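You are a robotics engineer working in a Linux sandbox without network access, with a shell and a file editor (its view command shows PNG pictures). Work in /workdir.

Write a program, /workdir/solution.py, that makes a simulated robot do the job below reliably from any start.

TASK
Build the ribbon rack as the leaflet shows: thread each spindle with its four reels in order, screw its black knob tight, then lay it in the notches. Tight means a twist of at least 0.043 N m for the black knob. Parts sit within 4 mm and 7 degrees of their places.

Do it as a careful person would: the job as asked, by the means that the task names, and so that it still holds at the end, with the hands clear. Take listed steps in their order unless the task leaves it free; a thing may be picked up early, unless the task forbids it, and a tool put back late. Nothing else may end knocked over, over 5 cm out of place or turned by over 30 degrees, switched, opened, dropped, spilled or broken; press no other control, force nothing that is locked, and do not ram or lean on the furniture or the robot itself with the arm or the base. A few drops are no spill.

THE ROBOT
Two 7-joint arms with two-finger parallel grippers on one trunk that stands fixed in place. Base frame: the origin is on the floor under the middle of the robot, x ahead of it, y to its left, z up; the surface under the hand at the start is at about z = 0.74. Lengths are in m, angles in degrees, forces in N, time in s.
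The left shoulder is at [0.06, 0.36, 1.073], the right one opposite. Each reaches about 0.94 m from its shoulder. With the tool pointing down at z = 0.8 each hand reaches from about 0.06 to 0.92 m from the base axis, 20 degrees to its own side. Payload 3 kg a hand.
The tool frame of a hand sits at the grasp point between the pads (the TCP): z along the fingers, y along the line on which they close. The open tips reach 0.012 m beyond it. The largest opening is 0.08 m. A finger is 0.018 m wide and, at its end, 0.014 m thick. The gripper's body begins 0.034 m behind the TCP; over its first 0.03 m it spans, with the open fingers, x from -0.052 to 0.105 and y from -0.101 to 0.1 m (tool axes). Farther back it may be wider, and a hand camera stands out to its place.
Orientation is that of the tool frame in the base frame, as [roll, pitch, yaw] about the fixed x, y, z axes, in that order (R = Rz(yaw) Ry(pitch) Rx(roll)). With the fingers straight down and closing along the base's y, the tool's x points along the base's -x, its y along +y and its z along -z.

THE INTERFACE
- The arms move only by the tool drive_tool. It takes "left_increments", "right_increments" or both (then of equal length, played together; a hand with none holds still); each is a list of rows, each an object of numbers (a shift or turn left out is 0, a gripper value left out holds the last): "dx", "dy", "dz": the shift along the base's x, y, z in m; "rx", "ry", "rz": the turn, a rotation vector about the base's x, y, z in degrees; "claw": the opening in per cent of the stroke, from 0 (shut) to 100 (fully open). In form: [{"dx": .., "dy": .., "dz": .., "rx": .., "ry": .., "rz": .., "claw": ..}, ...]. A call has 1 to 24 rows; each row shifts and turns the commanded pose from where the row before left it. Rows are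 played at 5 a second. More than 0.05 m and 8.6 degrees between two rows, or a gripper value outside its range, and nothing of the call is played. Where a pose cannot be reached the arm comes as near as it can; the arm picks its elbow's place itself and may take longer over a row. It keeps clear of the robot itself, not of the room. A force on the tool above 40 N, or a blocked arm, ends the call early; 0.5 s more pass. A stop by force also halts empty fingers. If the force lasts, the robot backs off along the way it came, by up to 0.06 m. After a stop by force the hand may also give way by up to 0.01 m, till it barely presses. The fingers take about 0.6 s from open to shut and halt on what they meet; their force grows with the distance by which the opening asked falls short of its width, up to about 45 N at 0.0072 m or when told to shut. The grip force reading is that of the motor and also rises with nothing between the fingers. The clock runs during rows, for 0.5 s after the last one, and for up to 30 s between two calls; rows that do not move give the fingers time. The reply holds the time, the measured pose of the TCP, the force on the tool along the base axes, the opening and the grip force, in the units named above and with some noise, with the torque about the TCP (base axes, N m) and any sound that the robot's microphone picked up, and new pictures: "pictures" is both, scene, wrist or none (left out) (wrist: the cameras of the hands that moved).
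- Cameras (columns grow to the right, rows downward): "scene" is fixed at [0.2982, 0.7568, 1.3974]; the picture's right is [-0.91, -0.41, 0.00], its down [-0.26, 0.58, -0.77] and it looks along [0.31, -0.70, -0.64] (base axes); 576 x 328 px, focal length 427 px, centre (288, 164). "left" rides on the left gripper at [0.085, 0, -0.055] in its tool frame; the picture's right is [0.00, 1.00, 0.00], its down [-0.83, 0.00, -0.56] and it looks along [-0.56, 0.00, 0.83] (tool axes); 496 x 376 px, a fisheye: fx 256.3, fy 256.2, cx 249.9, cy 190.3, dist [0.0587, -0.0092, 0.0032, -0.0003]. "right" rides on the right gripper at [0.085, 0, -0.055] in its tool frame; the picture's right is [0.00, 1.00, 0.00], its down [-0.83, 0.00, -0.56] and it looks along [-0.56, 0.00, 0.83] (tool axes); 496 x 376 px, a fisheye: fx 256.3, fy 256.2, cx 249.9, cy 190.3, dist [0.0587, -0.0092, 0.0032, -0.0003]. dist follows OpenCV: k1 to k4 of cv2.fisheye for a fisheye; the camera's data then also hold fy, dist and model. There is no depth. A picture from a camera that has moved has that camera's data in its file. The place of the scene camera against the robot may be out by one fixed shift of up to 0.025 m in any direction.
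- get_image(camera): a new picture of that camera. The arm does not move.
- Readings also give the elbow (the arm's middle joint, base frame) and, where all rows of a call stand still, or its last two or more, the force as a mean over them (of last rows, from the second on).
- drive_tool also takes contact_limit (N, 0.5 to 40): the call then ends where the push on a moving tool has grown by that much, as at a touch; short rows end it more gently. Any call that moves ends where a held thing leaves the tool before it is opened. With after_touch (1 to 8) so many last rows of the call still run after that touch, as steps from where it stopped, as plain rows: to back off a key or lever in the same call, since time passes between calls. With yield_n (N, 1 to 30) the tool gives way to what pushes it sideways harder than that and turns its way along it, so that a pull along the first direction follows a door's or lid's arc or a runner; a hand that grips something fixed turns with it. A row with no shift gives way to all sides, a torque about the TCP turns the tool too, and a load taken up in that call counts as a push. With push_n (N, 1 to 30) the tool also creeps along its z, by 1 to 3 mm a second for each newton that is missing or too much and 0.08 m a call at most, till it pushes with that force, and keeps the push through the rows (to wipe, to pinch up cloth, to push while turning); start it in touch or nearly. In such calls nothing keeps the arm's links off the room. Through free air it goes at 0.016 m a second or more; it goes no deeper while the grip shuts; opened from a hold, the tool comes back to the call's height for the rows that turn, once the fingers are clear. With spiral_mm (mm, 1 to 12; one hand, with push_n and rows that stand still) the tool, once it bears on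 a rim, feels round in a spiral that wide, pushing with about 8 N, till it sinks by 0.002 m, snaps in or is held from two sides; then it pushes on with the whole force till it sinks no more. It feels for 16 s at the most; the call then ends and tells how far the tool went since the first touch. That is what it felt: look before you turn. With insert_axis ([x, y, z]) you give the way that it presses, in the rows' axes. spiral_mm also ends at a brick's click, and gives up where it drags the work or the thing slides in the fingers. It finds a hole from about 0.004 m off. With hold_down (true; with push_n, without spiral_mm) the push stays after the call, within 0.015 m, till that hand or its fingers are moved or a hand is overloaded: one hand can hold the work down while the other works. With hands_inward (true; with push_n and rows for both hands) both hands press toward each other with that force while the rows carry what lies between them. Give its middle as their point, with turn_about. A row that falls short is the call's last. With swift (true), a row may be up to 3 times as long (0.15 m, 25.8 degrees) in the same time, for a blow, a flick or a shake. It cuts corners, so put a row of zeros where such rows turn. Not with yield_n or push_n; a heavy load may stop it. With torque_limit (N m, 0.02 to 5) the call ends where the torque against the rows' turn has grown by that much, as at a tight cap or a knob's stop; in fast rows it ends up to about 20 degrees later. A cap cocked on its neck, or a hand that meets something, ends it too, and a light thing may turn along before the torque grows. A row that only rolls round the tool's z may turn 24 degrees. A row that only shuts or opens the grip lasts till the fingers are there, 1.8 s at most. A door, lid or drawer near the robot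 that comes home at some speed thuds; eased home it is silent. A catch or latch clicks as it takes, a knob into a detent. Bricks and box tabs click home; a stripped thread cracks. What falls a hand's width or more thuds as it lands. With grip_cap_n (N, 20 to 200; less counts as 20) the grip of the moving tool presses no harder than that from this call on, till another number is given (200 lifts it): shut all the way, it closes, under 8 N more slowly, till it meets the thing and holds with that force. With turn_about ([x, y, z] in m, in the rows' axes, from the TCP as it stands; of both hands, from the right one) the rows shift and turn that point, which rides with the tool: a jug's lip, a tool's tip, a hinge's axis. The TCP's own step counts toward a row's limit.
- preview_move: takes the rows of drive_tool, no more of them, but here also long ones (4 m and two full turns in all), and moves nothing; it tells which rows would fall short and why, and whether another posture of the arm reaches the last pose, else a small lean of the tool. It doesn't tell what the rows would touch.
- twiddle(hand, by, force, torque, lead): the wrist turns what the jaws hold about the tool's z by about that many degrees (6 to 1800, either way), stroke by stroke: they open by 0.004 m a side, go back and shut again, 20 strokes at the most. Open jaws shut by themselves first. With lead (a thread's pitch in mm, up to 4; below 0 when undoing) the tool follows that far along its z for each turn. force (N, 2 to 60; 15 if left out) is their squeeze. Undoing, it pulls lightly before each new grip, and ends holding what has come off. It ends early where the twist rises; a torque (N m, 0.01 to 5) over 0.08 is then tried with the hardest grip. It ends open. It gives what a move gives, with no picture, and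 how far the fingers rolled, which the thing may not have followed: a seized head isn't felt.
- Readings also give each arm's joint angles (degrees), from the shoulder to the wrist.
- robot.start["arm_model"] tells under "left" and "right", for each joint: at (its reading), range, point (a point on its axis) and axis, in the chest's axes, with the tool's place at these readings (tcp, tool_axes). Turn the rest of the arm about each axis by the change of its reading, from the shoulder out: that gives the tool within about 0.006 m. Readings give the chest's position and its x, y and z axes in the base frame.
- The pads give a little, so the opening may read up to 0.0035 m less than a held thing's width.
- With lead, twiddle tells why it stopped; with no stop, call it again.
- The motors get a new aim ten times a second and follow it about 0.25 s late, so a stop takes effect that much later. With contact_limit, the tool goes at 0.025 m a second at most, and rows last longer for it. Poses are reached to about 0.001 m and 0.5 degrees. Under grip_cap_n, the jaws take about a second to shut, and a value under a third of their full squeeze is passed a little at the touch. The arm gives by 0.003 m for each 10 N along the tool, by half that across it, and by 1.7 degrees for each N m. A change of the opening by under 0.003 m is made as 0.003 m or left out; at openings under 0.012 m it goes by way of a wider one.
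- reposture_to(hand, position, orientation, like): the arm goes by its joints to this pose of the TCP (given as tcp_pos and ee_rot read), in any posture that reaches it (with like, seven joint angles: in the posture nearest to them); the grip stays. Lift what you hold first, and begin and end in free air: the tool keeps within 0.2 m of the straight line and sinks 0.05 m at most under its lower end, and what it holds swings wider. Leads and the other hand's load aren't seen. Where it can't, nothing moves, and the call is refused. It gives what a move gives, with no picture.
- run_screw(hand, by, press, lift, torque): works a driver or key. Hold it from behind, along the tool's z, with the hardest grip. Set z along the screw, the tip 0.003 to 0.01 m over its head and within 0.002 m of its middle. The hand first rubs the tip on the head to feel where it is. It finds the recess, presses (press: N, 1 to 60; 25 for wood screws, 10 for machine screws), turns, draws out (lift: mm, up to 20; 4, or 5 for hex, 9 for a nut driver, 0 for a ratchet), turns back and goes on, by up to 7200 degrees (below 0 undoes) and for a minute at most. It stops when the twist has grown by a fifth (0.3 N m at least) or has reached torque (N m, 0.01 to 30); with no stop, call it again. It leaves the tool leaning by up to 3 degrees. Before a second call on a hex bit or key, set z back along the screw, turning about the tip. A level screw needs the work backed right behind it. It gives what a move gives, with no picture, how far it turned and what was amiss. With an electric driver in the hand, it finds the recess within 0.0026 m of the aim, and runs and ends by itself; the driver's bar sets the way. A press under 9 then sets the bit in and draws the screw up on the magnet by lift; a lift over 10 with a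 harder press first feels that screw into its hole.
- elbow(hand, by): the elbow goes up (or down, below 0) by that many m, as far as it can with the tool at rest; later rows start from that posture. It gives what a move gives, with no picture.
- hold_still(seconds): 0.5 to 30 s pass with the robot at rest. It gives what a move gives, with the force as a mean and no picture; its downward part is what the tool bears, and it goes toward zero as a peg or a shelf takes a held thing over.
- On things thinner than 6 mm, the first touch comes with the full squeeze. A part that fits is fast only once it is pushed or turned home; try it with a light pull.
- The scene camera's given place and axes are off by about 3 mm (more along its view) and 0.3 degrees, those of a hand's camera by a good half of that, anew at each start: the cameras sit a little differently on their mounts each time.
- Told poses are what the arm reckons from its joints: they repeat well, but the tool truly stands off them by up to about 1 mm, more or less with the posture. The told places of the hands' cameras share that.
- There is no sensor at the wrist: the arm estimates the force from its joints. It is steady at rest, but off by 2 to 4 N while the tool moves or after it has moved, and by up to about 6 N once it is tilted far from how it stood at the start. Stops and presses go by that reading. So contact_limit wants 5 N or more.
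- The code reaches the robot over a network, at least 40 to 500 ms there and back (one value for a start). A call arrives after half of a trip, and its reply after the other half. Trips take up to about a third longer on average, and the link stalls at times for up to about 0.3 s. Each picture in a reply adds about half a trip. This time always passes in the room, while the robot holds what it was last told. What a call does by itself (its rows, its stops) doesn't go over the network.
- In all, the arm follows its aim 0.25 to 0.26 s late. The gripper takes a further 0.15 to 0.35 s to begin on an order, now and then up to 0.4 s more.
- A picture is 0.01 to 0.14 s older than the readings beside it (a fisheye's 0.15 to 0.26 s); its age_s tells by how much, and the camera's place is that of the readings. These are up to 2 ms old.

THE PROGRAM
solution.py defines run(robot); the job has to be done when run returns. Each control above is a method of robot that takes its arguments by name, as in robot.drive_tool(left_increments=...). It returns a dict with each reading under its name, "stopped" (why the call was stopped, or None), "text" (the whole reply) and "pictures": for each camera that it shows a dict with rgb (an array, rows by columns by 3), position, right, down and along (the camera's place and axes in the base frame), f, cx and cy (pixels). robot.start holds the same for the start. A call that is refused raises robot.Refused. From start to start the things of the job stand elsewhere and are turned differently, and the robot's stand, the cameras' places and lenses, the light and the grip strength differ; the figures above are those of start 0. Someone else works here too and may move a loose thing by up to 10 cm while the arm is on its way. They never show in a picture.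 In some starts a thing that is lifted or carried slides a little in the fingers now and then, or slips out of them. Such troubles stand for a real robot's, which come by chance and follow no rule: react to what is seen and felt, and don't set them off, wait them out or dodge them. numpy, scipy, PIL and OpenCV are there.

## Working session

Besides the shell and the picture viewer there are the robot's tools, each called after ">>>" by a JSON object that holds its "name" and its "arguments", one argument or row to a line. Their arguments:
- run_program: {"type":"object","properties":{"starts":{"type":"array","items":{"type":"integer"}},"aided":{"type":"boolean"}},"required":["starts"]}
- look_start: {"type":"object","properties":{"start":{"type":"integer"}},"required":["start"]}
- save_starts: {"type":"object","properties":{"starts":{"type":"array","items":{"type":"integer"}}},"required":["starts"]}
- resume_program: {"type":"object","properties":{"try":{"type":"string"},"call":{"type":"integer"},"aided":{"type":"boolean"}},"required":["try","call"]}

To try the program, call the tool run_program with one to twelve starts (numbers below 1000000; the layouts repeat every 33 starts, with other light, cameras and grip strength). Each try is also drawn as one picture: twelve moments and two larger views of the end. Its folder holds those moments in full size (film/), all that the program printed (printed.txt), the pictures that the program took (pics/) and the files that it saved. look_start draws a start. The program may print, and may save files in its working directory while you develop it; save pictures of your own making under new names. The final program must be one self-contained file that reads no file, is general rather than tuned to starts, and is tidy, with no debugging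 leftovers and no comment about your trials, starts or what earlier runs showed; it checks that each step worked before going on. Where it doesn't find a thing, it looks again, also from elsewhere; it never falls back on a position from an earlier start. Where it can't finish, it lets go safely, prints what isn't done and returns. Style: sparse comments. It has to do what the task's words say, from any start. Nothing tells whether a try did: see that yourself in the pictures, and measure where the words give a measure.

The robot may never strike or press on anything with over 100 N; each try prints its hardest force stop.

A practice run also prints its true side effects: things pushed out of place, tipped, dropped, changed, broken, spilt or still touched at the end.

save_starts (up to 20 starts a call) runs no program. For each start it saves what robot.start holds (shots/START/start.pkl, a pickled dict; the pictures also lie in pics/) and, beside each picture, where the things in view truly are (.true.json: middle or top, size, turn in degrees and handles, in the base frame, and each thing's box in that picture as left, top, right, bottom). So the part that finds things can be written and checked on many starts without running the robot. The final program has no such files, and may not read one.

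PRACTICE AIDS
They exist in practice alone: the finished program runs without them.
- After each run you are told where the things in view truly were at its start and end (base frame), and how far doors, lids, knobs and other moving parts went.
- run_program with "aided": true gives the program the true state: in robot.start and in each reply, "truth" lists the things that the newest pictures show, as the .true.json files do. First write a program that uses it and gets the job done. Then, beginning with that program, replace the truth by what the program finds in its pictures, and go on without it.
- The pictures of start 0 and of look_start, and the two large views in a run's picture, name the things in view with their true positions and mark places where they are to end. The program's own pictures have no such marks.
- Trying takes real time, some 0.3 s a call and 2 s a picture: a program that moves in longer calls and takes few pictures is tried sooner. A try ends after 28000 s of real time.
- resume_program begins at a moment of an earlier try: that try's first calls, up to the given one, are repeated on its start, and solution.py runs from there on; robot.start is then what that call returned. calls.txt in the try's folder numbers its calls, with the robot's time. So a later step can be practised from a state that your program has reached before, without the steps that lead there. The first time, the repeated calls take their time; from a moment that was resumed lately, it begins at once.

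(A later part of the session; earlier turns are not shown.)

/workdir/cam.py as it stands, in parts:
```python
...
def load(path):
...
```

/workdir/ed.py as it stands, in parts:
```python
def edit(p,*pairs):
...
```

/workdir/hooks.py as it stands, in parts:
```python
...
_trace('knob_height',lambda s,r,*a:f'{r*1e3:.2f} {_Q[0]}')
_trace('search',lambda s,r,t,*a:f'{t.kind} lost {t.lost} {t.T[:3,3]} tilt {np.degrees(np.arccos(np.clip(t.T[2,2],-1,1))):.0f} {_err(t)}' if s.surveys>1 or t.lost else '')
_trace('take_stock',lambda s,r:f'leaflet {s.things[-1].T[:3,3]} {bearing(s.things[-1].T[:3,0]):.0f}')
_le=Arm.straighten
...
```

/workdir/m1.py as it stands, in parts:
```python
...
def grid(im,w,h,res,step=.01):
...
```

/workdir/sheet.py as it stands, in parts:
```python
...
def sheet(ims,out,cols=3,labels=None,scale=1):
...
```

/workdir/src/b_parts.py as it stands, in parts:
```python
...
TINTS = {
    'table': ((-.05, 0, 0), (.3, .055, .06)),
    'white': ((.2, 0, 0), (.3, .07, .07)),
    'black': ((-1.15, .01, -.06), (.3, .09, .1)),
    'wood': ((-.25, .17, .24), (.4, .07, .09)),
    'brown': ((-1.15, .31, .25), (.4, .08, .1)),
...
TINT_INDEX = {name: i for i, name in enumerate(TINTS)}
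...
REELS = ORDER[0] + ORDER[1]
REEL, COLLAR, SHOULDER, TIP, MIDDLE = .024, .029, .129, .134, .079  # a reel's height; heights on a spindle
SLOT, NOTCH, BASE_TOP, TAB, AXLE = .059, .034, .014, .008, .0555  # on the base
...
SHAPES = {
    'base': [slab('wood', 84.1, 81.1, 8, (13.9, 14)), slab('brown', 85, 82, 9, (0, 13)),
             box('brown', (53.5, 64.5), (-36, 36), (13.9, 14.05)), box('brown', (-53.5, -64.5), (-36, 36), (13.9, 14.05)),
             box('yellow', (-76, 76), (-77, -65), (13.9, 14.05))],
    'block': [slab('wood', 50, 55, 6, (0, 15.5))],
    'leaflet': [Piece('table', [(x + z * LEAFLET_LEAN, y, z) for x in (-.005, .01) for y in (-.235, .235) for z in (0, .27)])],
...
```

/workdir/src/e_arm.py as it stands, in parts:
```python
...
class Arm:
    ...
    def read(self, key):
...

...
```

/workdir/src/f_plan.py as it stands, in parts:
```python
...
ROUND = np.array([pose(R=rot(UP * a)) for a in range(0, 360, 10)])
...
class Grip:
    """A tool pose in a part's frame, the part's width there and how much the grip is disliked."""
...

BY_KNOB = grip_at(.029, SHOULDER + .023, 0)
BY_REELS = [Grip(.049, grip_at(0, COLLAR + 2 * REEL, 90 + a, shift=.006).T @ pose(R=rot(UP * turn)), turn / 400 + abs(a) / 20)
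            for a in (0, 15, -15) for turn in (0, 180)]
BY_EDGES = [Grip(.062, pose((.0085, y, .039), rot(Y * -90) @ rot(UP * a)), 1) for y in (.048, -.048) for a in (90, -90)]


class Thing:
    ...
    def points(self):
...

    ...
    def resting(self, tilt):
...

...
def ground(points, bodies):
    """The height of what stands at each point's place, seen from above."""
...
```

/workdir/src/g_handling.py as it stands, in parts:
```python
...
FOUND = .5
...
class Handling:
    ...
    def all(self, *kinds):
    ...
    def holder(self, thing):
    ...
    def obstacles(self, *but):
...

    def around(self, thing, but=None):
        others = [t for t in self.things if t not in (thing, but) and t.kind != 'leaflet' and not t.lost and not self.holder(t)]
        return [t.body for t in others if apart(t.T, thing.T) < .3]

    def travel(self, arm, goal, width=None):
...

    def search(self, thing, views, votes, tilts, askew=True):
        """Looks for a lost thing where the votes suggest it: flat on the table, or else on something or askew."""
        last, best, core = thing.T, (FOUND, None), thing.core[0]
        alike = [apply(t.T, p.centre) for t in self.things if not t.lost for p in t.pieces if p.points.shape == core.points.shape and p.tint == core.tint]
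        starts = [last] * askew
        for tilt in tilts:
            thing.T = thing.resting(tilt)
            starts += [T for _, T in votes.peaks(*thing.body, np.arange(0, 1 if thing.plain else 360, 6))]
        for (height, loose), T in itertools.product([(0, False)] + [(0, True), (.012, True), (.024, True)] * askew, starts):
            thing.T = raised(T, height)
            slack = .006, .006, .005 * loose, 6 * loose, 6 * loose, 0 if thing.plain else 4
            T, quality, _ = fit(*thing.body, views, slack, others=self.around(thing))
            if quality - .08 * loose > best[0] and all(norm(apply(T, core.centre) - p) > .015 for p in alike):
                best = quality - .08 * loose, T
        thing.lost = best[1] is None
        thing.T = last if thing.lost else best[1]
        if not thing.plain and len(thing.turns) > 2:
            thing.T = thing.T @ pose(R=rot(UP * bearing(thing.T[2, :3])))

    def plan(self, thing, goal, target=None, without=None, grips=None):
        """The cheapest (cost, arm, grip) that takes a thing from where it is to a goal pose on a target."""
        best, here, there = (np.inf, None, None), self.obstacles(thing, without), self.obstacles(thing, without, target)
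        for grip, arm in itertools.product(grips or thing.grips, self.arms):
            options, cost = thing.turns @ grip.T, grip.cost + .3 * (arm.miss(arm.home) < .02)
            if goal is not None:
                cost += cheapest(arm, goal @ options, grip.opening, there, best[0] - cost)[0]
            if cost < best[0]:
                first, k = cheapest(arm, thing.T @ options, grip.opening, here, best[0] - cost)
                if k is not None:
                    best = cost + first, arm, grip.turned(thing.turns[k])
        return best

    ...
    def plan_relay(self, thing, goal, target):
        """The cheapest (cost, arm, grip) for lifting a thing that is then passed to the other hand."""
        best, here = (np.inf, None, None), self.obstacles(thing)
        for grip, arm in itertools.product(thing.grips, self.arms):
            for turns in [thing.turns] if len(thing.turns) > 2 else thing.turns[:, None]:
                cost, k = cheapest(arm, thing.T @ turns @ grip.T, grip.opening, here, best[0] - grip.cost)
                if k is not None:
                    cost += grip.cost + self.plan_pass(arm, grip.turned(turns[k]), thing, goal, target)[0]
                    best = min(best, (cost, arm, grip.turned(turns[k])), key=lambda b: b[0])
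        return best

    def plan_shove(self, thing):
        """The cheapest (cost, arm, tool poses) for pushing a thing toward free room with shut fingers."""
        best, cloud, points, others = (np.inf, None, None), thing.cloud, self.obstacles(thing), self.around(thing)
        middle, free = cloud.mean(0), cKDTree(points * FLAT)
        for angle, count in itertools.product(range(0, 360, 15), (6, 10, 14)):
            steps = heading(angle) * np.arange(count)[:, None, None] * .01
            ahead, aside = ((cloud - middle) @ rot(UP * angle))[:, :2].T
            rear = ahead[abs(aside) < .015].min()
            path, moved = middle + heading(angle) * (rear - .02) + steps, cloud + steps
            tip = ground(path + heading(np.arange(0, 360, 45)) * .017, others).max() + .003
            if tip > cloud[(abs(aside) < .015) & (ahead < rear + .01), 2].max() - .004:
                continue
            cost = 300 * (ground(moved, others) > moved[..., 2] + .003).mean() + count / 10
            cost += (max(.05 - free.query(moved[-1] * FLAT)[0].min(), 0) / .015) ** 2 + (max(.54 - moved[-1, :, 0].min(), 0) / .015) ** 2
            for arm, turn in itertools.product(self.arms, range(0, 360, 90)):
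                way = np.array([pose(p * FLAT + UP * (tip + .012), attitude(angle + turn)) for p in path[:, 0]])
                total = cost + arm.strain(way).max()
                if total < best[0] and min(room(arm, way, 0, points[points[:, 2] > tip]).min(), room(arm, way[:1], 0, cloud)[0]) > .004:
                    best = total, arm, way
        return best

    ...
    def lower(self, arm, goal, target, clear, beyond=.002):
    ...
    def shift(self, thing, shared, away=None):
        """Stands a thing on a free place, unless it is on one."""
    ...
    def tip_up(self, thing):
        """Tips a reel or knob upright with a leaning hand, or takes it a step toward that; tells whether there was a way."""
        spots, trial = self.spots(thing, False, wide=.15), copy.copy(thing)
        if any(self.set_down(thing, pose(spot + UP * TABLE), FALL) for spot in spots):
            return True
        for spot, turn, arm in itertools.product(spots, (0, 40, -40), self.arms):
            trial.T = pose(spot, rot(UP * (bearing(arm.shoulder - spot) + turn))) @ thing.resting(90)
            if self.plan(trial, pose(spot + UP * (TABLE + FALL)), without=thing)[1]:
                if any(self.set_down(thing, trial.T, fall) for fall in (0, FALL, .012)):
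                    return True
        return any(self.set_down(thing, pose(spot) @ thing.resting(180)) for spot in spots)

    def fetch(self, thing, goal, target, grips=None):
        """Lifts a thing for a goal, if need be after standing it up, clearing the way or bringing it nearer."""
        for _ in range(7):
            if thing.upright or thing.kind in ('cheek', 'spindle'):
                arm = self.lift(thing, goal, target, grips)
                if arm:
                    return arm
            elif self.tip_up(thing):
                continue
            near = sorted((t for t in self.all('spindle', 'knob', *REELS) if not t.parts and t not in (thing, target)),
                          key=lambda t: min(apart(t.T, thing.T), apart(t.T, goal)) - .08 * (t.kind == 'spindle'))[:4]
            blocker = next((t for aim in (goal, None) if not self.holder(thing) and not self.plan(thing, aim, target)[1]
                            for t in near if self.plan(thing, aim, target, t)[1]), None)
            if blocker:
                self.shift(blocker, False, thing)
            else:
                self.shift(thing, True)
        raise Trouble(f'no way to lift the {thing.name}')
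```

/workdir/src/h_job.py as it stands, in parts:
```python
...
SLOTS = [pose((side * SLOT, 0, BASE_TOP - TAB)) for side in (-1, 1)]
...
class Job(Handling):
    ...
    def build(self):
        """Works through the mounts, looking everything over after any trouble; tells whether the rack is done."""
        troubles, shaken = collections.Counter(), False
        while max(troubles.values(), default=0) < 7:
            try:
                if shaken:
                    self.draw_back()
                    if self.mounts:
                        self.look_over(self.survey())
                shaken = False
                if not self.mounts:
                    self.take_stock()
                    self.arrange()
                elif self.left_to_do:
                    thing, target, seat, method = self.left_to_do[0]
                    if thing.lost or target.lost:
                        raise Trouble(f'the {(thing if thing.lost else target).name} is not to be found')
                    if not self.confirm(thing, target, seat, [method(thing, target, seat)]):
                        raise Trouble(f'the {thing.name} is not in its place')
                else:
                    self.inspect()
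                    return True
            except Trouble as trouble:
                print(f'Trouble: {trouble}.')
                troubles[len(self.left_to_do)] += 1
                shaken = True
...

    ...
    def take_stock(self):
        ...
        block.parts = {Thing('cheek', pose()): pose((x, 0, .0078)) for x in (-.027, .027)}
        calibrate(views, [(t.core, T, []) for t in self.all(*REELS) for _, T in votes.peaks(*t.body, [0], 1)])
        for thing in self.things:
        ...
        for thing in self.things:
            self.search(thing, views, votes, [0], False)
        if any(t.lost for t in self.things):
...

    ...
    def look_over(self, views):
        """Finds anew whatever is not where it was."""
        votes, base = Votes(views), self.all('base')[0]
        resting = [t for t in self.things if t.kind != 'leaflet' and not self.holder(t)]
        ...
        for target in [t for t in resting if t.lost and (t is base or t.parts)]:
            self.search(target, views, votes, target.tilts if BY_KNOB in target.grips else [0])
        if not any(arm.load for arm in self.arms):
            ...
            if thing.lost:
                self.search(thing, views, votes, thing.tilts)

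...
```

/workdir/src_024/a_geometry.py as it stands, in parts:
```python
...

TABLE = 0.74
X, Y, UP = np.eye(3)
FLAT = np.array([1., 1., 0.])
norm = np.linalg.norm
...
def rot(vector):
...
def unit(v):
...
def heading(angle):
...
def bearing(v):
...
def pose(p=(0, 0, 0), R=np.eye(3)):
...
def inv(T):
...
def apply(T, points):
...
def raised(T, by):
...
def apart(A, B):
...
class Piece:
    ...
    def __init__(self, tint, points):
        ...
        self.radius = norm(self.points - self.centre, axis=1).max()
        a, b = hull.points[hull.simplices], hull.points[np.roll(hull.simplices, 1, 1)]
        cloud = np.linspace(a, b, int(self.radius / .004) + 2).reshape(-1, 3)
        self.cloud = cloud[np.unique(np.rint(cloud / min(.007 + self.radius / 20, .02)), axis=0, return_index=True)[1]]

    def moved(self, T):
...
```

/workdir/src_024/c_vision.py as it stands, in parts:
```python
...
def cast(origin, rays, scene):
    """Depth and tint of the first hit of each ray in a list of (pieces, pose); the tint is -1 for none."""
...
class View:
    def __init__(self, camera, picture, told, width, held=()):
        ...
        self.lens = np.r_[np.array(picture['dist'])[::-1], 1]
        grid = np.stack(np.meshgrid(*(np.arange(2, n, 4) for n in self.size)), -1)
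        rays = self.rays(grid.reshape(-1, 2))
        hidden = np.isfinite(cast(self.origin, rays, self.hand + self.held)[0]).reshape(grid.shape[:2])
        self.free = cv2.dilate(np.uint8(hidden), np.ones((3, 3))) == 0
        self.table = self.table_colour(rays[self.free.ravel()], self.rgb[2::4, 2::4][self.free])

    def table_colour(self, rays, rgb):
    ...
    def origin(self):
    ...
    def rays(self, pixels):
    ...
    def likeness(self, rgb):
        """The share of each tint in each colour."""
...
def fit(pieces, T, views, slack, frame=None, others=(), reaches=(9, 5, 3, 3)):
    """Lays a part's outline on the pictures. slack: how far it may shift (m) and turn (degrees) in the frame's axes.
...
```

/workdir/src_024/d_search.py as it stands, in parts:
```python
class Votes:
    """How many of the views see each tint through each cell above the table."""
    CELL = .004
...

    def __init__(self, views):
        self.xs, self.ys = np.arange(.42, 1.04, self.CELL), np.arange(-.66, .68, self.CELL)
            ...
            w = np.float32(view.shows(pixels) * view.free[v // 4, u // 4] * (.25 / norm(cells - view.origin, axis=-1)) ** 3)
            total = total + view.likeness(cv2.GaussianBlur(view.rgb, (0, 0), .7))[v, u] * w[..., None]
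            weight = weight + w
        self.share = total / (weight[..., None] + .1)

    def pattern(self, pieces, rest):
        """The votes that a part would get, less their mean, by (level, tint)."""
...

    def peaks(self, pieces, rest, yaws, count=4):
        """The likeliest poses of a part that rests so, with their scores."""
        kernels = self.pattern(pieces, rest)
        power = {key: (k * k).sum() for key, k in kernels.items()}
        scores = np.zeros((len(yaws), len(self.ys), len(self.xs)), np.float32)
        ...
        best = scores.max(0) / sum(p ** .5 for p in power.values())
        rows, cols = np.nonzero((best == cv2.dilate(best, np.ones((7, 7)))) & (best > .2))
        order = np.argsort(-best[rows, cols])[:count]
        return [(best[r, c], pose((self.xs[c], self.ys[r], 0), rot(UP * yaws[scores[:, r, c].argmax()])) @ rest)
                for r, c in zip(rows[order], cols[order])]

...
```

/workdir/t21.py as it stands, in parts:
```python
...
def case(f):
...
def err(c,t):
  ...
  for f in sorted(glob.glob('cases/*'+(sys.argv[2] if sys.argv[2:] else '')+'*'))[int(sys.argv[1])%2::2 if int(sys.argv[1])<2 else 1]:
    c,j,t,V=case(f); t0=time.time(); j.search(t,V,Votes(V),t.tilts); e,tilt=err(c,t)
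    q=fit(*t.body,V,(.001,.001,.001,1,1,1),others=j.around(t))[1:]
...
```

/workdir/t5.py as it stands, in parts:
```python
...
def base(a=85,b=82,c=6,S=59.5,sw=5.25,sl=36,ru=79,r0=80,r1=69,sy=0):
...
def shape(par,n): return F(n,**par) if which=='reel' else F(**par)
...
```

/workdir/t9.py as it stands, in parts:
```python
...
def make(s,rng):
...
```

```bash
cd /workdir && cp -r src src_032 && cat > /tmp/e1.py <<'EOF'
from ed import edit
edit('src/a_geometry.py',
("""        a, b = hull.points[hull.simplices], hull.points[np.roll(hull.simplices, 1, 1)]
        cloud = np.linspace(a, b, int(self.radius / .004) + 2).reshape(-1, 3)
""","""        a, b, c = hull.points[hull.simplices.T]
        count = int(self.radius / .004) + 2
        cloud = np.vstack([self.points, np.linspace(np.linspace(a, b, count), c, count).reshape(-1, 3)])
"""))
edit('src/c_vision.py',
("""        rays = self.rays(grid.reshape(-1, 2))
        hidden = np.isfinite(cast(self.origin, rays, self.hand + self.held)[0]).reshape(grid.shape[:2])
        self.free = cv2.dilate(np.uint8(hidden), np.ones((3, 3))) == 0
        self.table = self.table_colour(rays[self.free.ravel()], self.rgb[2::4, 2::4][self.free])
""","""        self.free = cv2.dilate(np.uint8(self.sketch(self.hand + self.held) >= 0), np.ones((3, 3))) == 0
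        self.table = self.table_colour(self.rays(self.grid[self.free]), self.rgb[2::4, 2::4][self.free])

    def sketch(self, scene):
        \"\"\"The tints that a scene would show at every fourth pixel.\"\"\"
        return cast(self.origin, self.rays(self.grid.reshape(-1, 2)), scene)[1].reshape(self.grid.shape[:2])
"""),
("        grid = np.stack(np.meshgrid(*(np.arange(2, n, 4)","        self.grid = np.stack(np.meshgrid(*(np.arange(2, n, 4)"))
edit('src/d_search.py',
('''each cell above the table."""''','''each cell above the table, known things left out."""'''),
("def __init__(self, views):","def __init__(self, views, known=()):"),
("""            total = total + view.likeness(cv2.GaussianBlur(view.rgb, (0, 0), .7))[v, u] * w[..., None]
""","""            sketch = view.sketch(known)
            new = np.stack([cv2.dilate(np.uint8(sketch == tint), np.ones((3, 3))) == 0 for tint in range(len(TINTS))], -1)
            total = total + view.likeness(cv2.GaussianBlur(view.rgb, (0, 0), .7))[v, u] * new[v // 4, u // 4] * w[..., None]
"""))
edit('src/g_handling.py',
("""    def search(self, thing, views, votes, tilts, askew=True):
        \"\"\"Looks for a lost thing where the votes suggest it: flat on the table, or else on something or askew.\"\"\"
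        last, best, core = thing.T, (FOUND, None), thing.core[0]
        alike = [apply(t.T, p.centre) for t in self.things if not t.lost for p in t.pieces if p.points.shape == core.points.shape and p.tint == core.tint]
        starts = [last] * askew
        for tilt in tilts:
            thing.T = thing.resting(tilt)
            starts += [T for _, T in votes.peaks(*thing.body, np.arange(0, 1 if thing.plain else 360, 6))]
        for (height, loose), T in itertools.product([(0, False)] + [(0, True), (.012, True), (.024, True)] * askew, starts):
            thing.T = raised(T, height)
            slack = .006, .006, .005 * loose, 6 * loose, 6 * loose, 0 if thing.plain else 4
            T, quality, _ = fit(*thing.body, views, slack, others=self.around(thing))
            if quality - .08 * loose > best[0] and all(norm(apply(T, core.centre) - p) > .015 for p in alike):
""","""    def search(self, thing, views, votes=None):
        \"\"\"Looks for a lost thing where the votes suggest it; one that may have fallen also askew or on top of others.\"\"\"
        last, best, core, fallen = thing.T, (FOUND, None), thing.core[0], votes is None
        known = [t for t in self.things if not t.lost and not self.holder(t)]
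        alike = [apply(t.T, p.centre) for t in known for p in t.pieces if (p.tint, p.radius) == (core.tint, core.radius)]
        votes, starts = votes or Votes(views, [t.body for t in known]), [(last, False), (last, True)] * fallen
        for tilt, height in itertools.product(thing.tilts, (0, BASE_TOP, 2 * BASE_TOP)) if fallen else [(0, 0)]:
            thing.T = raised(thing.resting(tilt), height)
            for T in votes.peaks(*thing.body, np.arange(0, 1 if thing.plain else 360, 6)):
                starts += [(T, False)] * (height == 0) + [(T, True)] * fallen
        for thing.T, loose in starts:
            slack = .006, .006, .005 * loose, 6 * loose, 6 * loose, 0 if thing.plain else 4
            T, quality, _ = fit(*thing.body, views, slack, others=self.around(thing))
            if quality - .08 * loose > best[0] and all(norm(apply(T, core.centre) - p) > .022 for p in alike):
"""))
edit('src/d_search.py',
("that rests so, with their scores.","that rests so."),
("""        return [(best[r, c], pose((self.xs[c], self.ys[r], 0), rot(UP * yaws[scores[:, r, c].argmax()])) @ rest)
""","""        return [pose((self.xs[c], self.ys[r], 0), rot(UP * yaws[scores[:, r, c].argmax()])) @ rest
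"""))
edit('src/h_job.py',
("for _, T in votes.peaks(*t.body, [0], 1)","for T in votes.peaks(*t.body, [0], 1)"),
("self.search(thing, views, votes, [0], False)","self.search(thing, views, votes)"),
("votes, base = Votes(views), self.all('base')[0]","base = self.all('base')[0]"),
("self.search(target, views, votes, target.tilts if BY_KNOB in target.grips else [0])","self.search(target, views)"),
("self.search(thing, views, votes, thing.tilts)","self.search(thing, views)"))
edit('t21.py',("j.search(t,V,Votes(V),t.tilts)","j.search(t,V)"))
EOF
PYTHONPATH=. python3 /tmp/e1.py; rm cases/025_start27_1* cases/021_start7_118* cases/024_start21_94* cases/032_start50_97*; (timeout 570 python3 t21.py 0 > /tmp/a0.txt 2>&1 & timeout 570 python3 t21.py 1 > /tmp/a1.txt 2>&1; wait); cat /tmp/a0.txt /tmp/a1.txt | wc -l; cat /tmp/a0.txt /tmp/a1.txt | sort | grep -vE " ok e[01]\..* q0.[789]"
```

```text
73
024_start10_152 spindle+ ok e1.4 tilt 90/90 q0.67 n351 22s
025_start29_139 knob LOST e416.3 tilt 0/0 q0.02 n693 6s
025_start29_153 green LOST e1200.5 tilt 90/0 q0.00 n483 5s
032_start46_29 cheek WRONG e19.9 tilt 90/90 q0.67 n45 8s
032_start50_46 orange ok e0.5 tilt 90/90 q0.61 n252 5s
032_start54_157 spindle+ ok e2.1 tilt 91/90 q0.73 n1936 23s
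032_start55_175 spindle LOST e114.2 tilt 97/1 q0.00 n653 6s
```

```bash
cd /workdir && cat > t22.py <<'EOF'
from t21 import *
ims=[]
for f in ('032_start46_29','032_start55_175'):
    c,j,t,V=case(f'cases/{f}.pkl'); votes=Votes(V,[x.body for x in j.things if not x.lost]); print(f,[(x['centre'],x['yaw'],x.get('tilt')) for x in c['truth']],[(x.kind,x.lost) for x in j.things if x.lost]); last=t.T
    for lv in (0,1,2): ims.append(cv2.resize(np.uint8(np.dstack([votes.share[lv,150:260,20:130,TINT_INDEX[k]] for k in ('wood','brown','yellow')])*255),None,fx=4,fy=4))
    for tilt in t.tilts[1:]:
      for up in (0,.014,.028):
        t.T=raised(t.resting(tilt),up)
        for T in votes.peaks(*t.body,np.arange(0,1 if t.plain else 360,6),4):
            mid=apply(T,t.points).mean(0); d=min(norm(mid[:2]-x['centre'][:2]) for x in c['truth'])
            if d>.06: print('  far',end=''); continue
            t.T=T
            F,q,n=fit(*t.body,V,(.006,.006,.005,6,6,4),others=j.around(t)); t.T=F
            print('\n',tilt,up,T[:3,3].round(3),round(bearing(T[:3,2])),(round(err(c,t)[0]),round(float(q),2),n),end='')
        print()
sheet(ims,'/workdir/v/a.png',3,list('012012'))
EOF
python3 t22.py
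```

```text
032_start46_29 [([0.695, 0.323, 0.783], -96.0, 0), ([0.664, 0.142, 0.758], 54.0, 90)] [('cheek', True)]

 90 0 [0.668 0.105 0.744] 90 (1, 0.51, 1286)
 90 0 [0.689 0.166 0.744] -78 (29, 0.3, 612)
 90 0 [0.643 0.162 0.744] -102 (31, 0.7, 93)

 90 0.014 [0.664 0.101 0.758] 90 (1, 0.52, 1268)
 90 0.014 [0.639 0.162 0.758] -102 (30, 0.23, 953)

 90 0.028 [0.664 0.101 0.772] 90 (1, 0.51, 1270)
032_start55_175 [([0.625, 0.166, 0.766], 2.0, 97), ([0.645, 0.0, 0.796], -179.0, 90)] [('spindle', True)]
  far  far  far  far
  far  far  far  far
  far  far  far  far
```

View /workdir/v/a.png

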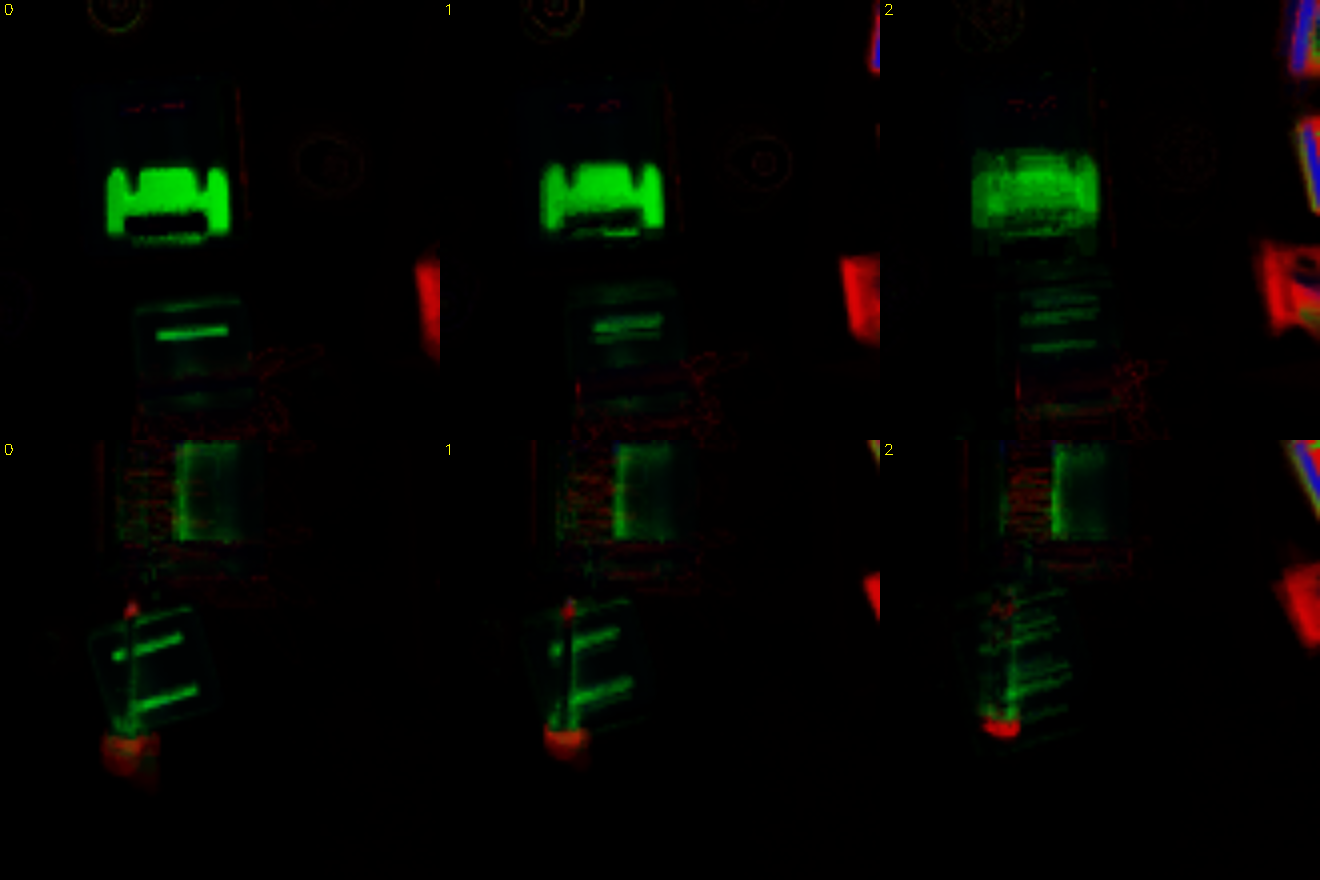

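```bash
cd /workdir && cat > /tmp/e1.py <<'EOF'
from ed import edit
import re
s=open('src/g_handling.py').read()
a=s.index("    def search(self"); b=s.index("    def plan(self")
s=s[:a]+'''    def known(self):
        return [t for t in self.things if not t.lost and not self.holder(t)]

    def taken(self, thing, T):
        """Whether a pose lies in or under a known thing, or is that of a like part."""
        cloud, core = apply(T, thing.points), thing.core[0]
        alike = [apply(t.T, p.centre) for t in self.known() for p in t.pieces if (p.tint, p.radius) == (core.tint, core.radius)]
        buried = ground(cloud, [t.body for t in self.known()]) > cloud[:, 2] + .004
        return buried.mean() > .25 or any(norm(apply(T, core.centre) - p) < .022 for p in alike)

    def choose(self, thing, views, level, askew=()):
        """Settles a lost thing on the best fit from poses flat on the table and poses that may be askew."""
        last, best = thing.T, (FOUND, None)
        for thing.T, loose in [(T, 0) for T in level] + [(T, 1) for T in askew]:
            slack = .006, .006, .005 * loose, 6 * loose, 6 * loose, 0 if thing.plain else 4
            T, quality, _ = fit(*thing.body, views, slack, others=self.around(thing))
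            if quality - .08 * loose > best[0] and not self.taken(thing, T):
                best = quality - .08 * loose, T
        thing.lost = best[1] is None
        thing.T = last if thing.lost else best[1]
        if not thing.plain and len(thing.turns) > 2:
            thing.T = thing.T @ pose(R=rot(UP * bearing(thing.T[2, :3])))

    def search(self, thing, views):
        """Looks for a lost thing where it was last, and in each way it can rest wherever the votes suggest it."""
        votes, trial = Votes(views, [t.body for t in self.known()]), copy.copy(thing)
        level, askew = [thing.T], [thing.T]
        for tilt, height in itertools.product(thing.tilts, (0, BASE_TOP, 2 * BASE_TOP)):
            trial.T = raised(thing.resting(tilt), height)
            starts = [T for T in votes.peaks(trial, 12) if not self.taken(trial, T)][:4]
            if not trial.plain:
                starts += [T @ inv(trial.T) @ ROUND[18] @ trial.T for T in starts]
            level += starts * (height == 0)
            askew += starts
        self.choose(thing, views, level, askew)

'''+s[b:]
open('src/g_handling.py','w').write(s)
edit('src/g_handling.py',("""        others = [t for t in self.things if t not in (thing, but) and t.kind != 'leaflet' and not t.lost and not self.holder(t)]
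        return [t.body for t in others if apart(t.T, thing.T) < .3]
""","""        return [t.body for t in self.known() if t not in (thing, but) and t.kind != 'leaflet' and apart(t.T, thing.T) < .3]
"""))
edit('src/d_search.py',
("""    def peaks(self, pieces, rest, yaws, count=4):
        \"\"\"The likeliest poses of a part that rests so.\"\"\"
        kernels = self.pattern(pieces, rest)
""","""    def peaks(self, thing, count):
        \"\"\"The likeliest poses of a thing that rests as it does at the origin.\"\"\"
        kernels, rest, yaws = self.pattern(*thing.body), thing.T, np.arange(0, 1 if thing.plain else 360, 6)
"""))
edit('src/h_job.py',
("votes.peaks(*t.body, [0], 1)","votes.peaks(t, 1)"),
("self.search(thing, views, votes)","self.choose(thing, views, votes.peaks(thing, 4))"))
edit('hooks.py',("if s.surveys>1 or t.lost else '')","if s.surveys>1 or t.lost else '')\n_trace('choose',lambda s,r,t,*a:f'{t.kind} lost' if t.lost and s.surveys==1 else '')"))
EOF
PYTHONPATH=. python3 /tmp/e1.py; python3 -c "
from dev import *
for k in ('base','block','spindle','red','knob'): print(k, Thing(k,pose()).resting(0)[:3,3], len(Thing(k,pose()).points))"; (timeout 570 python3 t21.py 0 > /tmp/a0.txt 2>&1 & timeout 570 python3 t21.py 1 > /tmp/a1.txt 2>&1; wait); cat /tmp/a0.txt /tmp/a1.txt | wc -l; cat /tmp/a0.txt /tmp/a1.txt | sort | grep -vE " ok e[01]\..* q0.[789]"
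```

```text
base [0.   0.   0.74] 651
block [0.   0.   0.74] 242
spindle [0.   0.   0.74] 99
red [0.   0.   0.74] 212
knob [0.   0.   0.74] 93
73
024_start10_152 spindle+ ok e1.4 tilt 90/90 q0.67 n351 25s
025_start29_139 knob LOST e416.3 tilt 0/0 q0.02 n693 5s
025_start29_153 green LOST e1200.5 tilt 90/0 q0.00 n483 3s
032_start50_46 orange ok e0.5 tilt 90/90 q0.62 n248 13s
032_start54_157 spindle+ ok e2.1 tilt 91/90 q0.73 n1936 46s
032_start55_175 spindle LOST e114.2 tilt 97/1 q0.00 n653 11s
```

```bash
cd /workdir && cat > t22.py <<'EOF'
from t21 import *
for f in ('032_start55_175',):
    c,j,t,V=case(f'cases/{f}.pkl'); votes=Votes(V,[x.body for x in j.things if not x.lost])
    for up in (0,.014,.028):
        t.T=raised(t.resting(96.3),up); P=votes.peaks(t,12)
        for T in P:
            t.T=T; F,q,n=fit(*t.body,V,(.006,.006,.005,6,6,4),others=j.around(t)); t.T=F
            print(up,T[:3,3].round(3),round(bearing(T[:3,2])),j.taken(t,T),(round(err(c,t)[0]),round(float(q),2),n))
    t.T=pose((.625,.166,.766),rot(UP*-86.4)@rot(Y*97))@pose(-UP*.067); print(t.T[:3,3],j.taken(t,t.T))
EOF
python3 t22.py
```

```text
0 [ 0.441 -0.443  0.759] -84 False (542, 0.23, 225)
0 [ 0.441 -0.475  0.759] -84 False (577, 0.23, 191)
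0 [ 0.441 -0.407  0.759] -84 False (511, 0.24, 249)
0 [ 0.441 -0.505  0.759] 84 False (479, 0.29, 313)
0 [ 0.445 -0.157  0.759] 84 False (219, 0.26, 705)
0 [ 0.445 -0.209  0.759] 84 False (247, 0.25, 584)
0 [ 0.441 -0.697  0.759] 84 False (660, 0.21, 122)
0 [ 0.441 -0.721  0.759] 84 False (685, 0.14, 118)
0 [ 0.445 -0.111  0.759] -84 False (264, 0.23, 521)
0 [0.445 0.133 0.759] -84 False (198, 0.21, 795)
0 [0.445 0.047 0.759] 84 False (181, 0.22, 669)
0 [0.441 0.363 0.759] 84 False (314, 0.29, 289)
0.014 [ 0.441 -0.443  0.773] -84 False (544, 0.17, 218)
0.014 [ 0.441 -0.493  0.773] 84 False (473, 0.26, 319)
0.014 [ 0.441 -0.591  0.773] -84 False (687, 0.13, 105)
0.014 [ 0.445 -0.169  0.773] 84 False (226, 0.21, 664)
0.014 [0.441 0.121 0.773] -84 False (202, 0.17, 825)
0.014 [ 0.441 -0.233  0.773] 84 False (261, 0.23, 559)
0.014 [0.441 0.387 0.773] 84 False (336, 0.28, 265)
0.014 [0.441 0.435 0.773] 84 False (377, 0.25, 216)
0.014 [0.441 0.495 0.773] 84 False (430, 0.22, 153)
0.014 [0.441 0.103 0.773] 84 False (173, 0.27, 519)
0.014 [0.441 0.275 0.773] 84 False (247, 0.3, 366)
0.014 [0.441 0.215 0.773] 84 False (207, 0.26, 408)
0.028 [ 0.441 -0.447  0.787] -84 False (547, 0.2, 220)
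0.028 [ 0.441 -0.387  0.787] -84 False (491, 0.22, 266)
0.028 [ 0.441 -0.591  0.787] -84 False (685, 0.11, 107)
0.028 [ 0.441 -0.129  0.787] 84 False (205, 0.08, 853)
0.028 [0.441 0.117 0.787] -84 False (201, 0.09, 881)
0.028 [0.441 0.379 0.787] 84 False (331, 0.25, 265)
0.028 [0.441 0.443 0.787] 84 False (383, 0.23, 207)
0.028 [0.973 0.123 0.787] -144 True (285, 0.17, 522)
0.028 [0.441 0.491 0.787] 84 False (428, 0.23, 153)
0.028 [ 0.441 -0.221  0.787] 84 False (256, 0.2, 574)
0.028 [ 0.985 -0.131  0.787] 174 True (299, 0.19, 424)
0.028 [0.441 0.271 0.787] 84 False (242, 0.22, 369)
[0.6208 0.2324 0.7742] False
```

```bash
cd /workdir && sed -i 's/ & (best > .2))/ \& (best > .2) \& (self.xs > EDGE))/' src/d_search.py && sed -i 's/^TABLE = 0.74$/TABLE, EDGE = .74, .47  # the height of the top and its near edge/' src/a_geometry.py && python3 t22.py | awk '$0 ~ /False/' | head -20; python3 t21.py 2 55_175
```

```text
0 [ 1.093 -0.491  0.759] 174 False (617, 0.2, 231)
0 [ 0.992 -0.682  0.759] 108 False (701, 0.19, 204)
0 [ 0.993 -0.487  0.759] -54 False (665, 0.3, 164)
0 [ 1.007 -0.512  0.759] 114 False (566, 0.22, 260)
0 [ 1.089 -0.501  0.759] -174 False (637, 0.11, 220)
0 [ 1.064 -0.526  0.759] 168 False (627, 0.1, 239)
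0.014 [ 1.093 -0.491  0.773] 174 False (618, 0.13, 234)
0.014 [0.418 0.108 0.773] 0 False (146, 0.02, 896)
0.014 [0.435 0.068 0.773] -42 False (166, 0.03, 933)
0.014 [ 0.435 -0.072  0.773] 42 False (165, 0.02, 934)
0.014 [ 1.009 -0.504  0.773] 138 False (553, 0.16, 254)
0.014 [ 0.992 -0.474  0.773] -90 False (642, 0.24, 233)
0.014 [ 1.009 -0.493  0.773] -174 False (578, 0.11, 306)
0.028 [0.439 0.081 0.787] -60 False (181, 0.04, 928)
0.028 [ 1.005 -0.497  0.787] 150 False (550, 0.13, 256)
0.028 [ 0.439 -0.085  0.787] 60 False (183, 0.04, 930)
0.028 [ 1.089 -0.491  0.787] 174 False (615, 0.15, 201)
[0.6208 0.2324 0.7742] False
032_start55_175 spindle LOST e114.2 tilt 97/1 q0.00 n653 10s
```

```bash
cd /workdir && sed -i 's/ & (self.xs > EDGE))/ \& (self.xs > NEAR) \& (self.xs < FAR))/' src/d_search.py && sed -i 's/^TABLE, EDGE = .*$/TABLE, NEAR, FAR = .74, .47, .96  # the height of the top; its near edge and the end of reach/' src/a_geometry.py && python3 t22.py | awk '$0 ~ /False/' | head -30; python3 t21.py 2 55_175
```

```text
0.014 [0.418 0.108 0.773] 0 False (146, 0.02, 896)
0.014 [0.435 0.068 0.773] -42 False (166, 0.03, 933)
0.014 [ 0.435 -0.072  0.773] 42 False (165, 0.02, 934)
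0.014 [ 1.009 -0.493  0.773] -174 False (578, 0.11, 306)
0.028 [0.439 0.081 0.787] -60 False (181, 0.04, 928)
0.028 [ 1.005 -0.497  0.787] 150 False (550, 0.13, 256)
0.028 [ 0.439 -0.085  0.787] 60 False (183, 0.04, 930)
0.028 [ 0.989 -0.653  0.787] 120 False (669, 0.16, 193)
[0.6208 0.2324 0.7742] False
032_start55_175 spindle LOST e114.2 tilt 97/1 q0.00 n653 7s
```

```bash
cd /workdir && sed -i 's/(best > .2) & (self.xs/(best > .05) \& (self.xs/' src/d_search.py && python3 t22.py | awk '$0 ~ /False/' | head -30; python3 t21.py 2 55_175
```

```text
0 [0.437 0.073 0.759] -54 False (182, 0.04, 910)
0 [ 0.439 -0.081  0.759] 60 False (190, 0.06, 892)
0 [ 1.018 -0.504  0.759] 180 False (592, 0.13, 285)
0 [0.61  0.248 0.759] -18 False (68, 0.31, 538)
0.014 [0.418 0.108 0.773] 0 False (146, 0.02, 896)
0.014 [0.435 0.068 0.773] -42 False (166, 0.03, 933)
0.014 [ 0.435 -0.072  0.773] 42 False (165, 0.02, 934)
0.014 [ 1.009 -0.493  0.773] -174 False (578, 0.11, 306)
0.014 [ 0.988 -0.643  0.773] 156 False (678, 0.12, 211)
0.014 [0.633 0.243 0.773] -144 False (52, 0.13, 732)
0.028 [0.439 0.081 0.787] -60 False (181, 0.04, 928)
0.028 [ 1.005 -0.497  0.787] 150 False (550, 0.13, 256)
0.028 [ 0.439 -0.085  0.787] 60 False (183, 0.04, 930)
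0.028 [ 0.989 -0.653  0.787] 120 False (669, 0.16, 193)
[0.6208 0.2324 0.7742] False
032_start55_175 spindle LOST e114.2 tilt 97/1 q0.00 n653 12s
```

```bash
cd /workdir && sed -i 's/(best > .05) & (self.xs/(best > .1) \& (self.xs/' src/d_search.py && cat > /tmp/e1.py <<'EOF'
from ed import edit
edit('src/f_plan.py',
("""BY_KNOB = grip_at""","""def by_edges(along, lean, turn):
    \"\"\"A grip across the height of a cheek that lies flat, the fingertips just short of its lower face.\"\"\"
    low, reach = TAB * (along != 0), .012 * heading(lean)[0] + .0105 * abs(heading(lean)[1])
    R = rot(UP * lean) @ rot(Y * -90) @ rot(UP * turn)
    return Grip(.07 - low, pose((reach - .0035, along, .035 + low / 2), R), 1 + abs(lean) / 10 + (along == 0))


BY_KNOB = grip_at"""),
("""BY_EDGES = [Grip(.062, pose((.0085, y, .039), rot(Y * -90) @ rot(UP * a)), 1) for y in (.048, -.048) for a in (90, -90)]
""","""BY_EDGES = [by_edges(*way) for way in itertools.product((.048, -.048, 0), (0, 18, -18, 35, -35), (90, -90))]
"""))
edit('src/g_handling.py',
("""    def around(self""","""    def beside(self, thing, *but):
        \"\"\"The obstacles to gripping a thing; the fingertips may come close to what it lies on.\"\"\"
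        points = self.obstacles(thing, *but)
        return points - UP * .004 * (points[:, 2:] < thing.cloud[:, 2].min() + .002)

    def around(self"""),
("without=None, grips=None):","without=(), grips=None):"),
("self.obstacles(thing, without), self.obstacles(thing, without, target)","self.beside(thing, *without), self.obstacles(thing, target, *without)"),
("best, here = (np.inf, None, None), self.obstacles(thing)","best, here = (np.inf, None, None), self.beside(thing)"),
("without=thing)","without=[thing])"),
("""            near = sorted((t for t in self.all('spindle', 'knob', *REELS) if not t.parts and t not in (thing, target)),
                          key=lambda t: min(apart(t.T, thing.T), apart(t.T, goal)) - .08 * (t.kind == 'spindle'))[:4]
            blocker = next((t for aim in (goal, None) if not self.holder(thing) and not self.plan(thing, aim, target)[1]
                            for t in near if self.plan(thing, aim, target, t)[1]), None)
            if blocker:
""","""            blocker = not self.holder(thing) and self.blocker(thing, goal, target)
            if blocker:
"""),
("""    def fetch(self""","""    def blocker(self, thing, goal, target):
        \"\"\"A loose part that keeps the hands from a thing or from its goal, if there is one.\"\"\"
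        near = [t for t in self.known() if t.grips and not t.parts and t not in (thing, target)]
        near.sort(key=lambda t: min(apart(t.T, thing.T), apart(t.T, goal)) - .08 * (t.kind == 'spindle'))
        for aim in (goal, None):
            if not self.plan(thing, aim, target)[1]:
                for group in [[t] for t in near[:5]] + [near[:count] for count in range(2, 6)]:
                    if self.plan(thing, aim, target, group)[1]:
                        return group[-1]

    def fetch(self"""),
("(6, 10, 14)):","(6, 9, 12, 15, 19)):"),
("""            cost = 300 * (ground(moved, others) > moved[..., 2] + .003).mean() + count / 10
            cost += (max(.05 - free.query(moved[-1] * FLAT)[0].min(), 0) / .015) ** 2 + (max(.54 - moved[-1, :, 0].min(), 0) / .015) ** 2
            for arm, turn in itertools.product(self.arms, range(0, 360, 90)):
""","""            below, end = ground(moved, others), moved[-1] * FLAT
            reach = min(norm(end.mean(0) - arm.shoulder * FLAT) for arm in self.arms)
            wants = np.array([.03 - free.query(end)[0].min(), NEAR + .05 - end[:, 0].min(), reach - .74])
            cost = 300 * (below > moved[..., 2] + .003).mean() + 30 * (below[-1] > TABLE).mean() + count / 10
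            cost += ((np.maximum(wants, 0) / .015) ** 2).sum()
            for arm, turn in itertools.product(self.arms, range(0, 360, 45)) if cost < best[0] else ():
"""))
edit('src/h_job.py',("default=0) < 7","default=0) < 10"))
EOF
PYTHONPATH=. python3 /tmp/e1.py && cat > t23.py <<'EOF'
# offline: plans the recovery on the saved cases (pose found by search, cached)
from t9 import *
import t21,os
def hook(J):
    def shove(t):
        c,arm,way=J.plan_shove(t)
        if not arm: J.log.append('!!noshove'); raise KeyError
        d=way[-1][:3,3]-way[0][:3,3]; d=d-unit(d)*.01; t.T=pose(d)@t.T; over=(ground(t.cloud,J.around(t))>TABLE).mean()
        J.log.append(f'shove({c:.0f} {d[:2].round(2)} over {over:.2f})')
        if over<.3:
            mid=t.cloud.mean(0); t.T=pose(mid*FLAT,rot(UP*bearing(t.T[:3,2])))@t.resting(90 if t.kind!='spindle' else 96.3)
    J.shove=shove
for f in sorted(glob.glob('cases/*'+(sys.argv[2] if sys.argv[2:] else '')+'*'))[int(sys.argv[1])%2::2 if int(sys.argv[1])<2 else 1]:
    c,j,t,V=t21.case(f); g='/tmp/found_'+f[6:]
    if t.kind in REELS and 'start50' not in f and '7_105' not in f or t.parts: continue
    if not os.path.exists(g): j.search(t,V); pickle.dump((t.T,t.lost),open(g,'wb'))
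    t.T,t.lost=pickle.load(open(g,'rb'))
    if t.lost: continue
    J=make(0,np.random.default_rng(0)); J.things=j.things; base=J.all('base')[0]; hook(J); t0=time.time()
    for x in J.things:
        if len(x.core)>len(SHAPES[x.kind]): x.grips=[]
    for _ in range(4):
      try:
        if t.kind=='cheek':
            g=base.T@min(SLOTS,key=lambda S:(ground(apply(base.T@S,UP[None]*.01),[base.body])[0]>.76)); arm=J.fetch(t,g,base); J.lower(arm,J.reach(arm,g,base),base)
        elif t.kind=='spindle': J.shift(t,True)
        else:
            sp=max(J.all('spindle'),key=lambda x:len(x.core)); J.fetch(t,raised(sp.T,TIP),sp,[g for g in t.grips if g.T[2,2]<-.99] if t.kind=='knob' else None)
        break
      except Trouble as e: J.log.append('T')
      except KeyError: break
    print(f[6:-4],t.kind,'%.0fs'%(time.time()-t0),' '.join(J.log),flush=True)
EOF
(timeout 570 python3 t23.py 0 > /tmp/a0.txt 2>&1 & timeout 570 python3 t23.py 1 > /tmp/a1.txt 2>&1; wait); cat /tmp/a0.txt /tmp/a1.txt | sort | cut -c1-220
```

```text
021_start10_133 knob 0s knobL
021_start4_118 knob 0s knobL
024_start7_105 blue 1s blueR/21°[1.8] >0.76,-0.12 @R[1.8] blueR
025_start25_111 knob 0s knobL/52°[2.0] >0.69,0.59 @L/38°[2.0] knobL
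025_start25_29 cheek 0s cheeL[1.0] @L[1.0]
025_start25_53 spindle 1s spinL pass >0.60,-0.10
025_start26_29 cheek 0s cheeL[1.0] @L[1.0]
025_start26_93 knob 0s knobL/52°[2.0] >0.59,0.54 @L/38°[2.0] knobL
025_start27_37 spindle 2s spinR pass >0.61,0.00
025_start27_79 knob 0s knobR/52°[2.0] >0.65,-0.43 @R/38°[2.0] knobR
025_start29_111 knob 0s knobR/52°[2.0] >0.62,-0.30 @R/38°[2.0] knobR
025_start29_29 cheek 0s cheeL
025_start29_53 spindle 1s spinL pass >0.56,0.23
025_start30_126 knob 0s knobL/52°[2.0] >0.68,0.51 @L/38°[2.0] knobL
025_start30_29 cheek 0s cheeL
025_start30_53 spindle 1s spinL pass >0.67,-0.10
025_start32_29 cheek 0s cheeL
025_start32_49 cheek 0s cheeR
031_start33_34 cheek 18s shove(3 [ 0.03 -0.03] over 0.00) T shove(7 [ 0.01 -0.04] over 0.00) T spinR/10° >0.78,-0.22 @R/10° cheeL(10)[1.0] pass @R/38°[1.0]
031_start34_29 cheek 0s cheeL(8)
032_start46_29 cheek 10s cheeR(1)[1.0] pass @L[1.0]
032_start47_83 spindle 2s spinR pass >0.62,0.01
032_start48_37 spindle 2s spinR/14°[0.8] pass >0.61,-0.18 @L/10°
032_start48_79 knob 3s knobL[1.0] >0.62,0.48 @L[1.0] knobL/52°(8)[2.0] >0.62,0.48 @L/38°[2.0] knobL
032_start48_95 knob 3s knobL[0.4] >0.63,0.48 @L[0.4] knobL/52°(7)[2.0] >0.63,0.48 @L/38°[2.0] knobL
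032_start49_29 cheek 1s cheeL/34°(2)[5.5] pass @R/10°[1.0]
032_start49_43 cheek 2s cheeL/18°[3.8] pass @R/10°[1.0]
032_start50_46 orange 0s oranR/38°[1.8] >0.76,-0.50 @R/52°[1.8] oranR
032_start51_104 cheek 5s cheeL[1.0] pass @R[1.0]
032_start51_29 cheek 9s shove(5 [-0.11  0.06] over 0.00) T cheeL(7)[1.0] pass @R[1.0]
032_start51_43 cheek 11s shove(9 [-0.03  0.02] over 0.08) T spinL >0.62,0.47 cheeL[1.0] pass @R[1.0]
032_start51_57 cheek 10s shove(13 [ 0.02 -0.03] over 0.14) T spinL >0.62,0.47 cheeL[1.0] pass @R[1.0]
032_start51_71 cheek 7s !!noshove
032_start51_85 cheek 6s spinL >0.79,0.22 cheeL/10°[1.0] pass @R[1.0]
032_start52_29 cheek 7s cheeL >0.76,0.49 cheeL/1°(0)[2.0] pass @R/35°[1.0]
032_start53_29 cheek 0s cheeL[1.0] @L[1.0]
032_start54_60 knob 0s knobL
032_start54_99 spindle 1s spinR pass >0.62,-0.08
032_start55_107 cheek 2s cheeL[1.0] pass @R[1.0]
032_start55_29 cheek 6s cheeR/1°(1)[1.0] pass @L[1.0]
032_start55_43 cheek 5s cheeR/1°(1)[1.0] pass @L[1.0]
032_start55_57 cheek 6s cheeR/2°(0)[1.0] pass @L[1.0]
032_start55_71 cheek 2s cheeL/3°(4)[1.0] pass @R[1.0]
032_start55_93 cheek 11s shove(3 [0.1  0.03] over 0.00) T cheeL(8)[1.0] pass @R[1.0]
```

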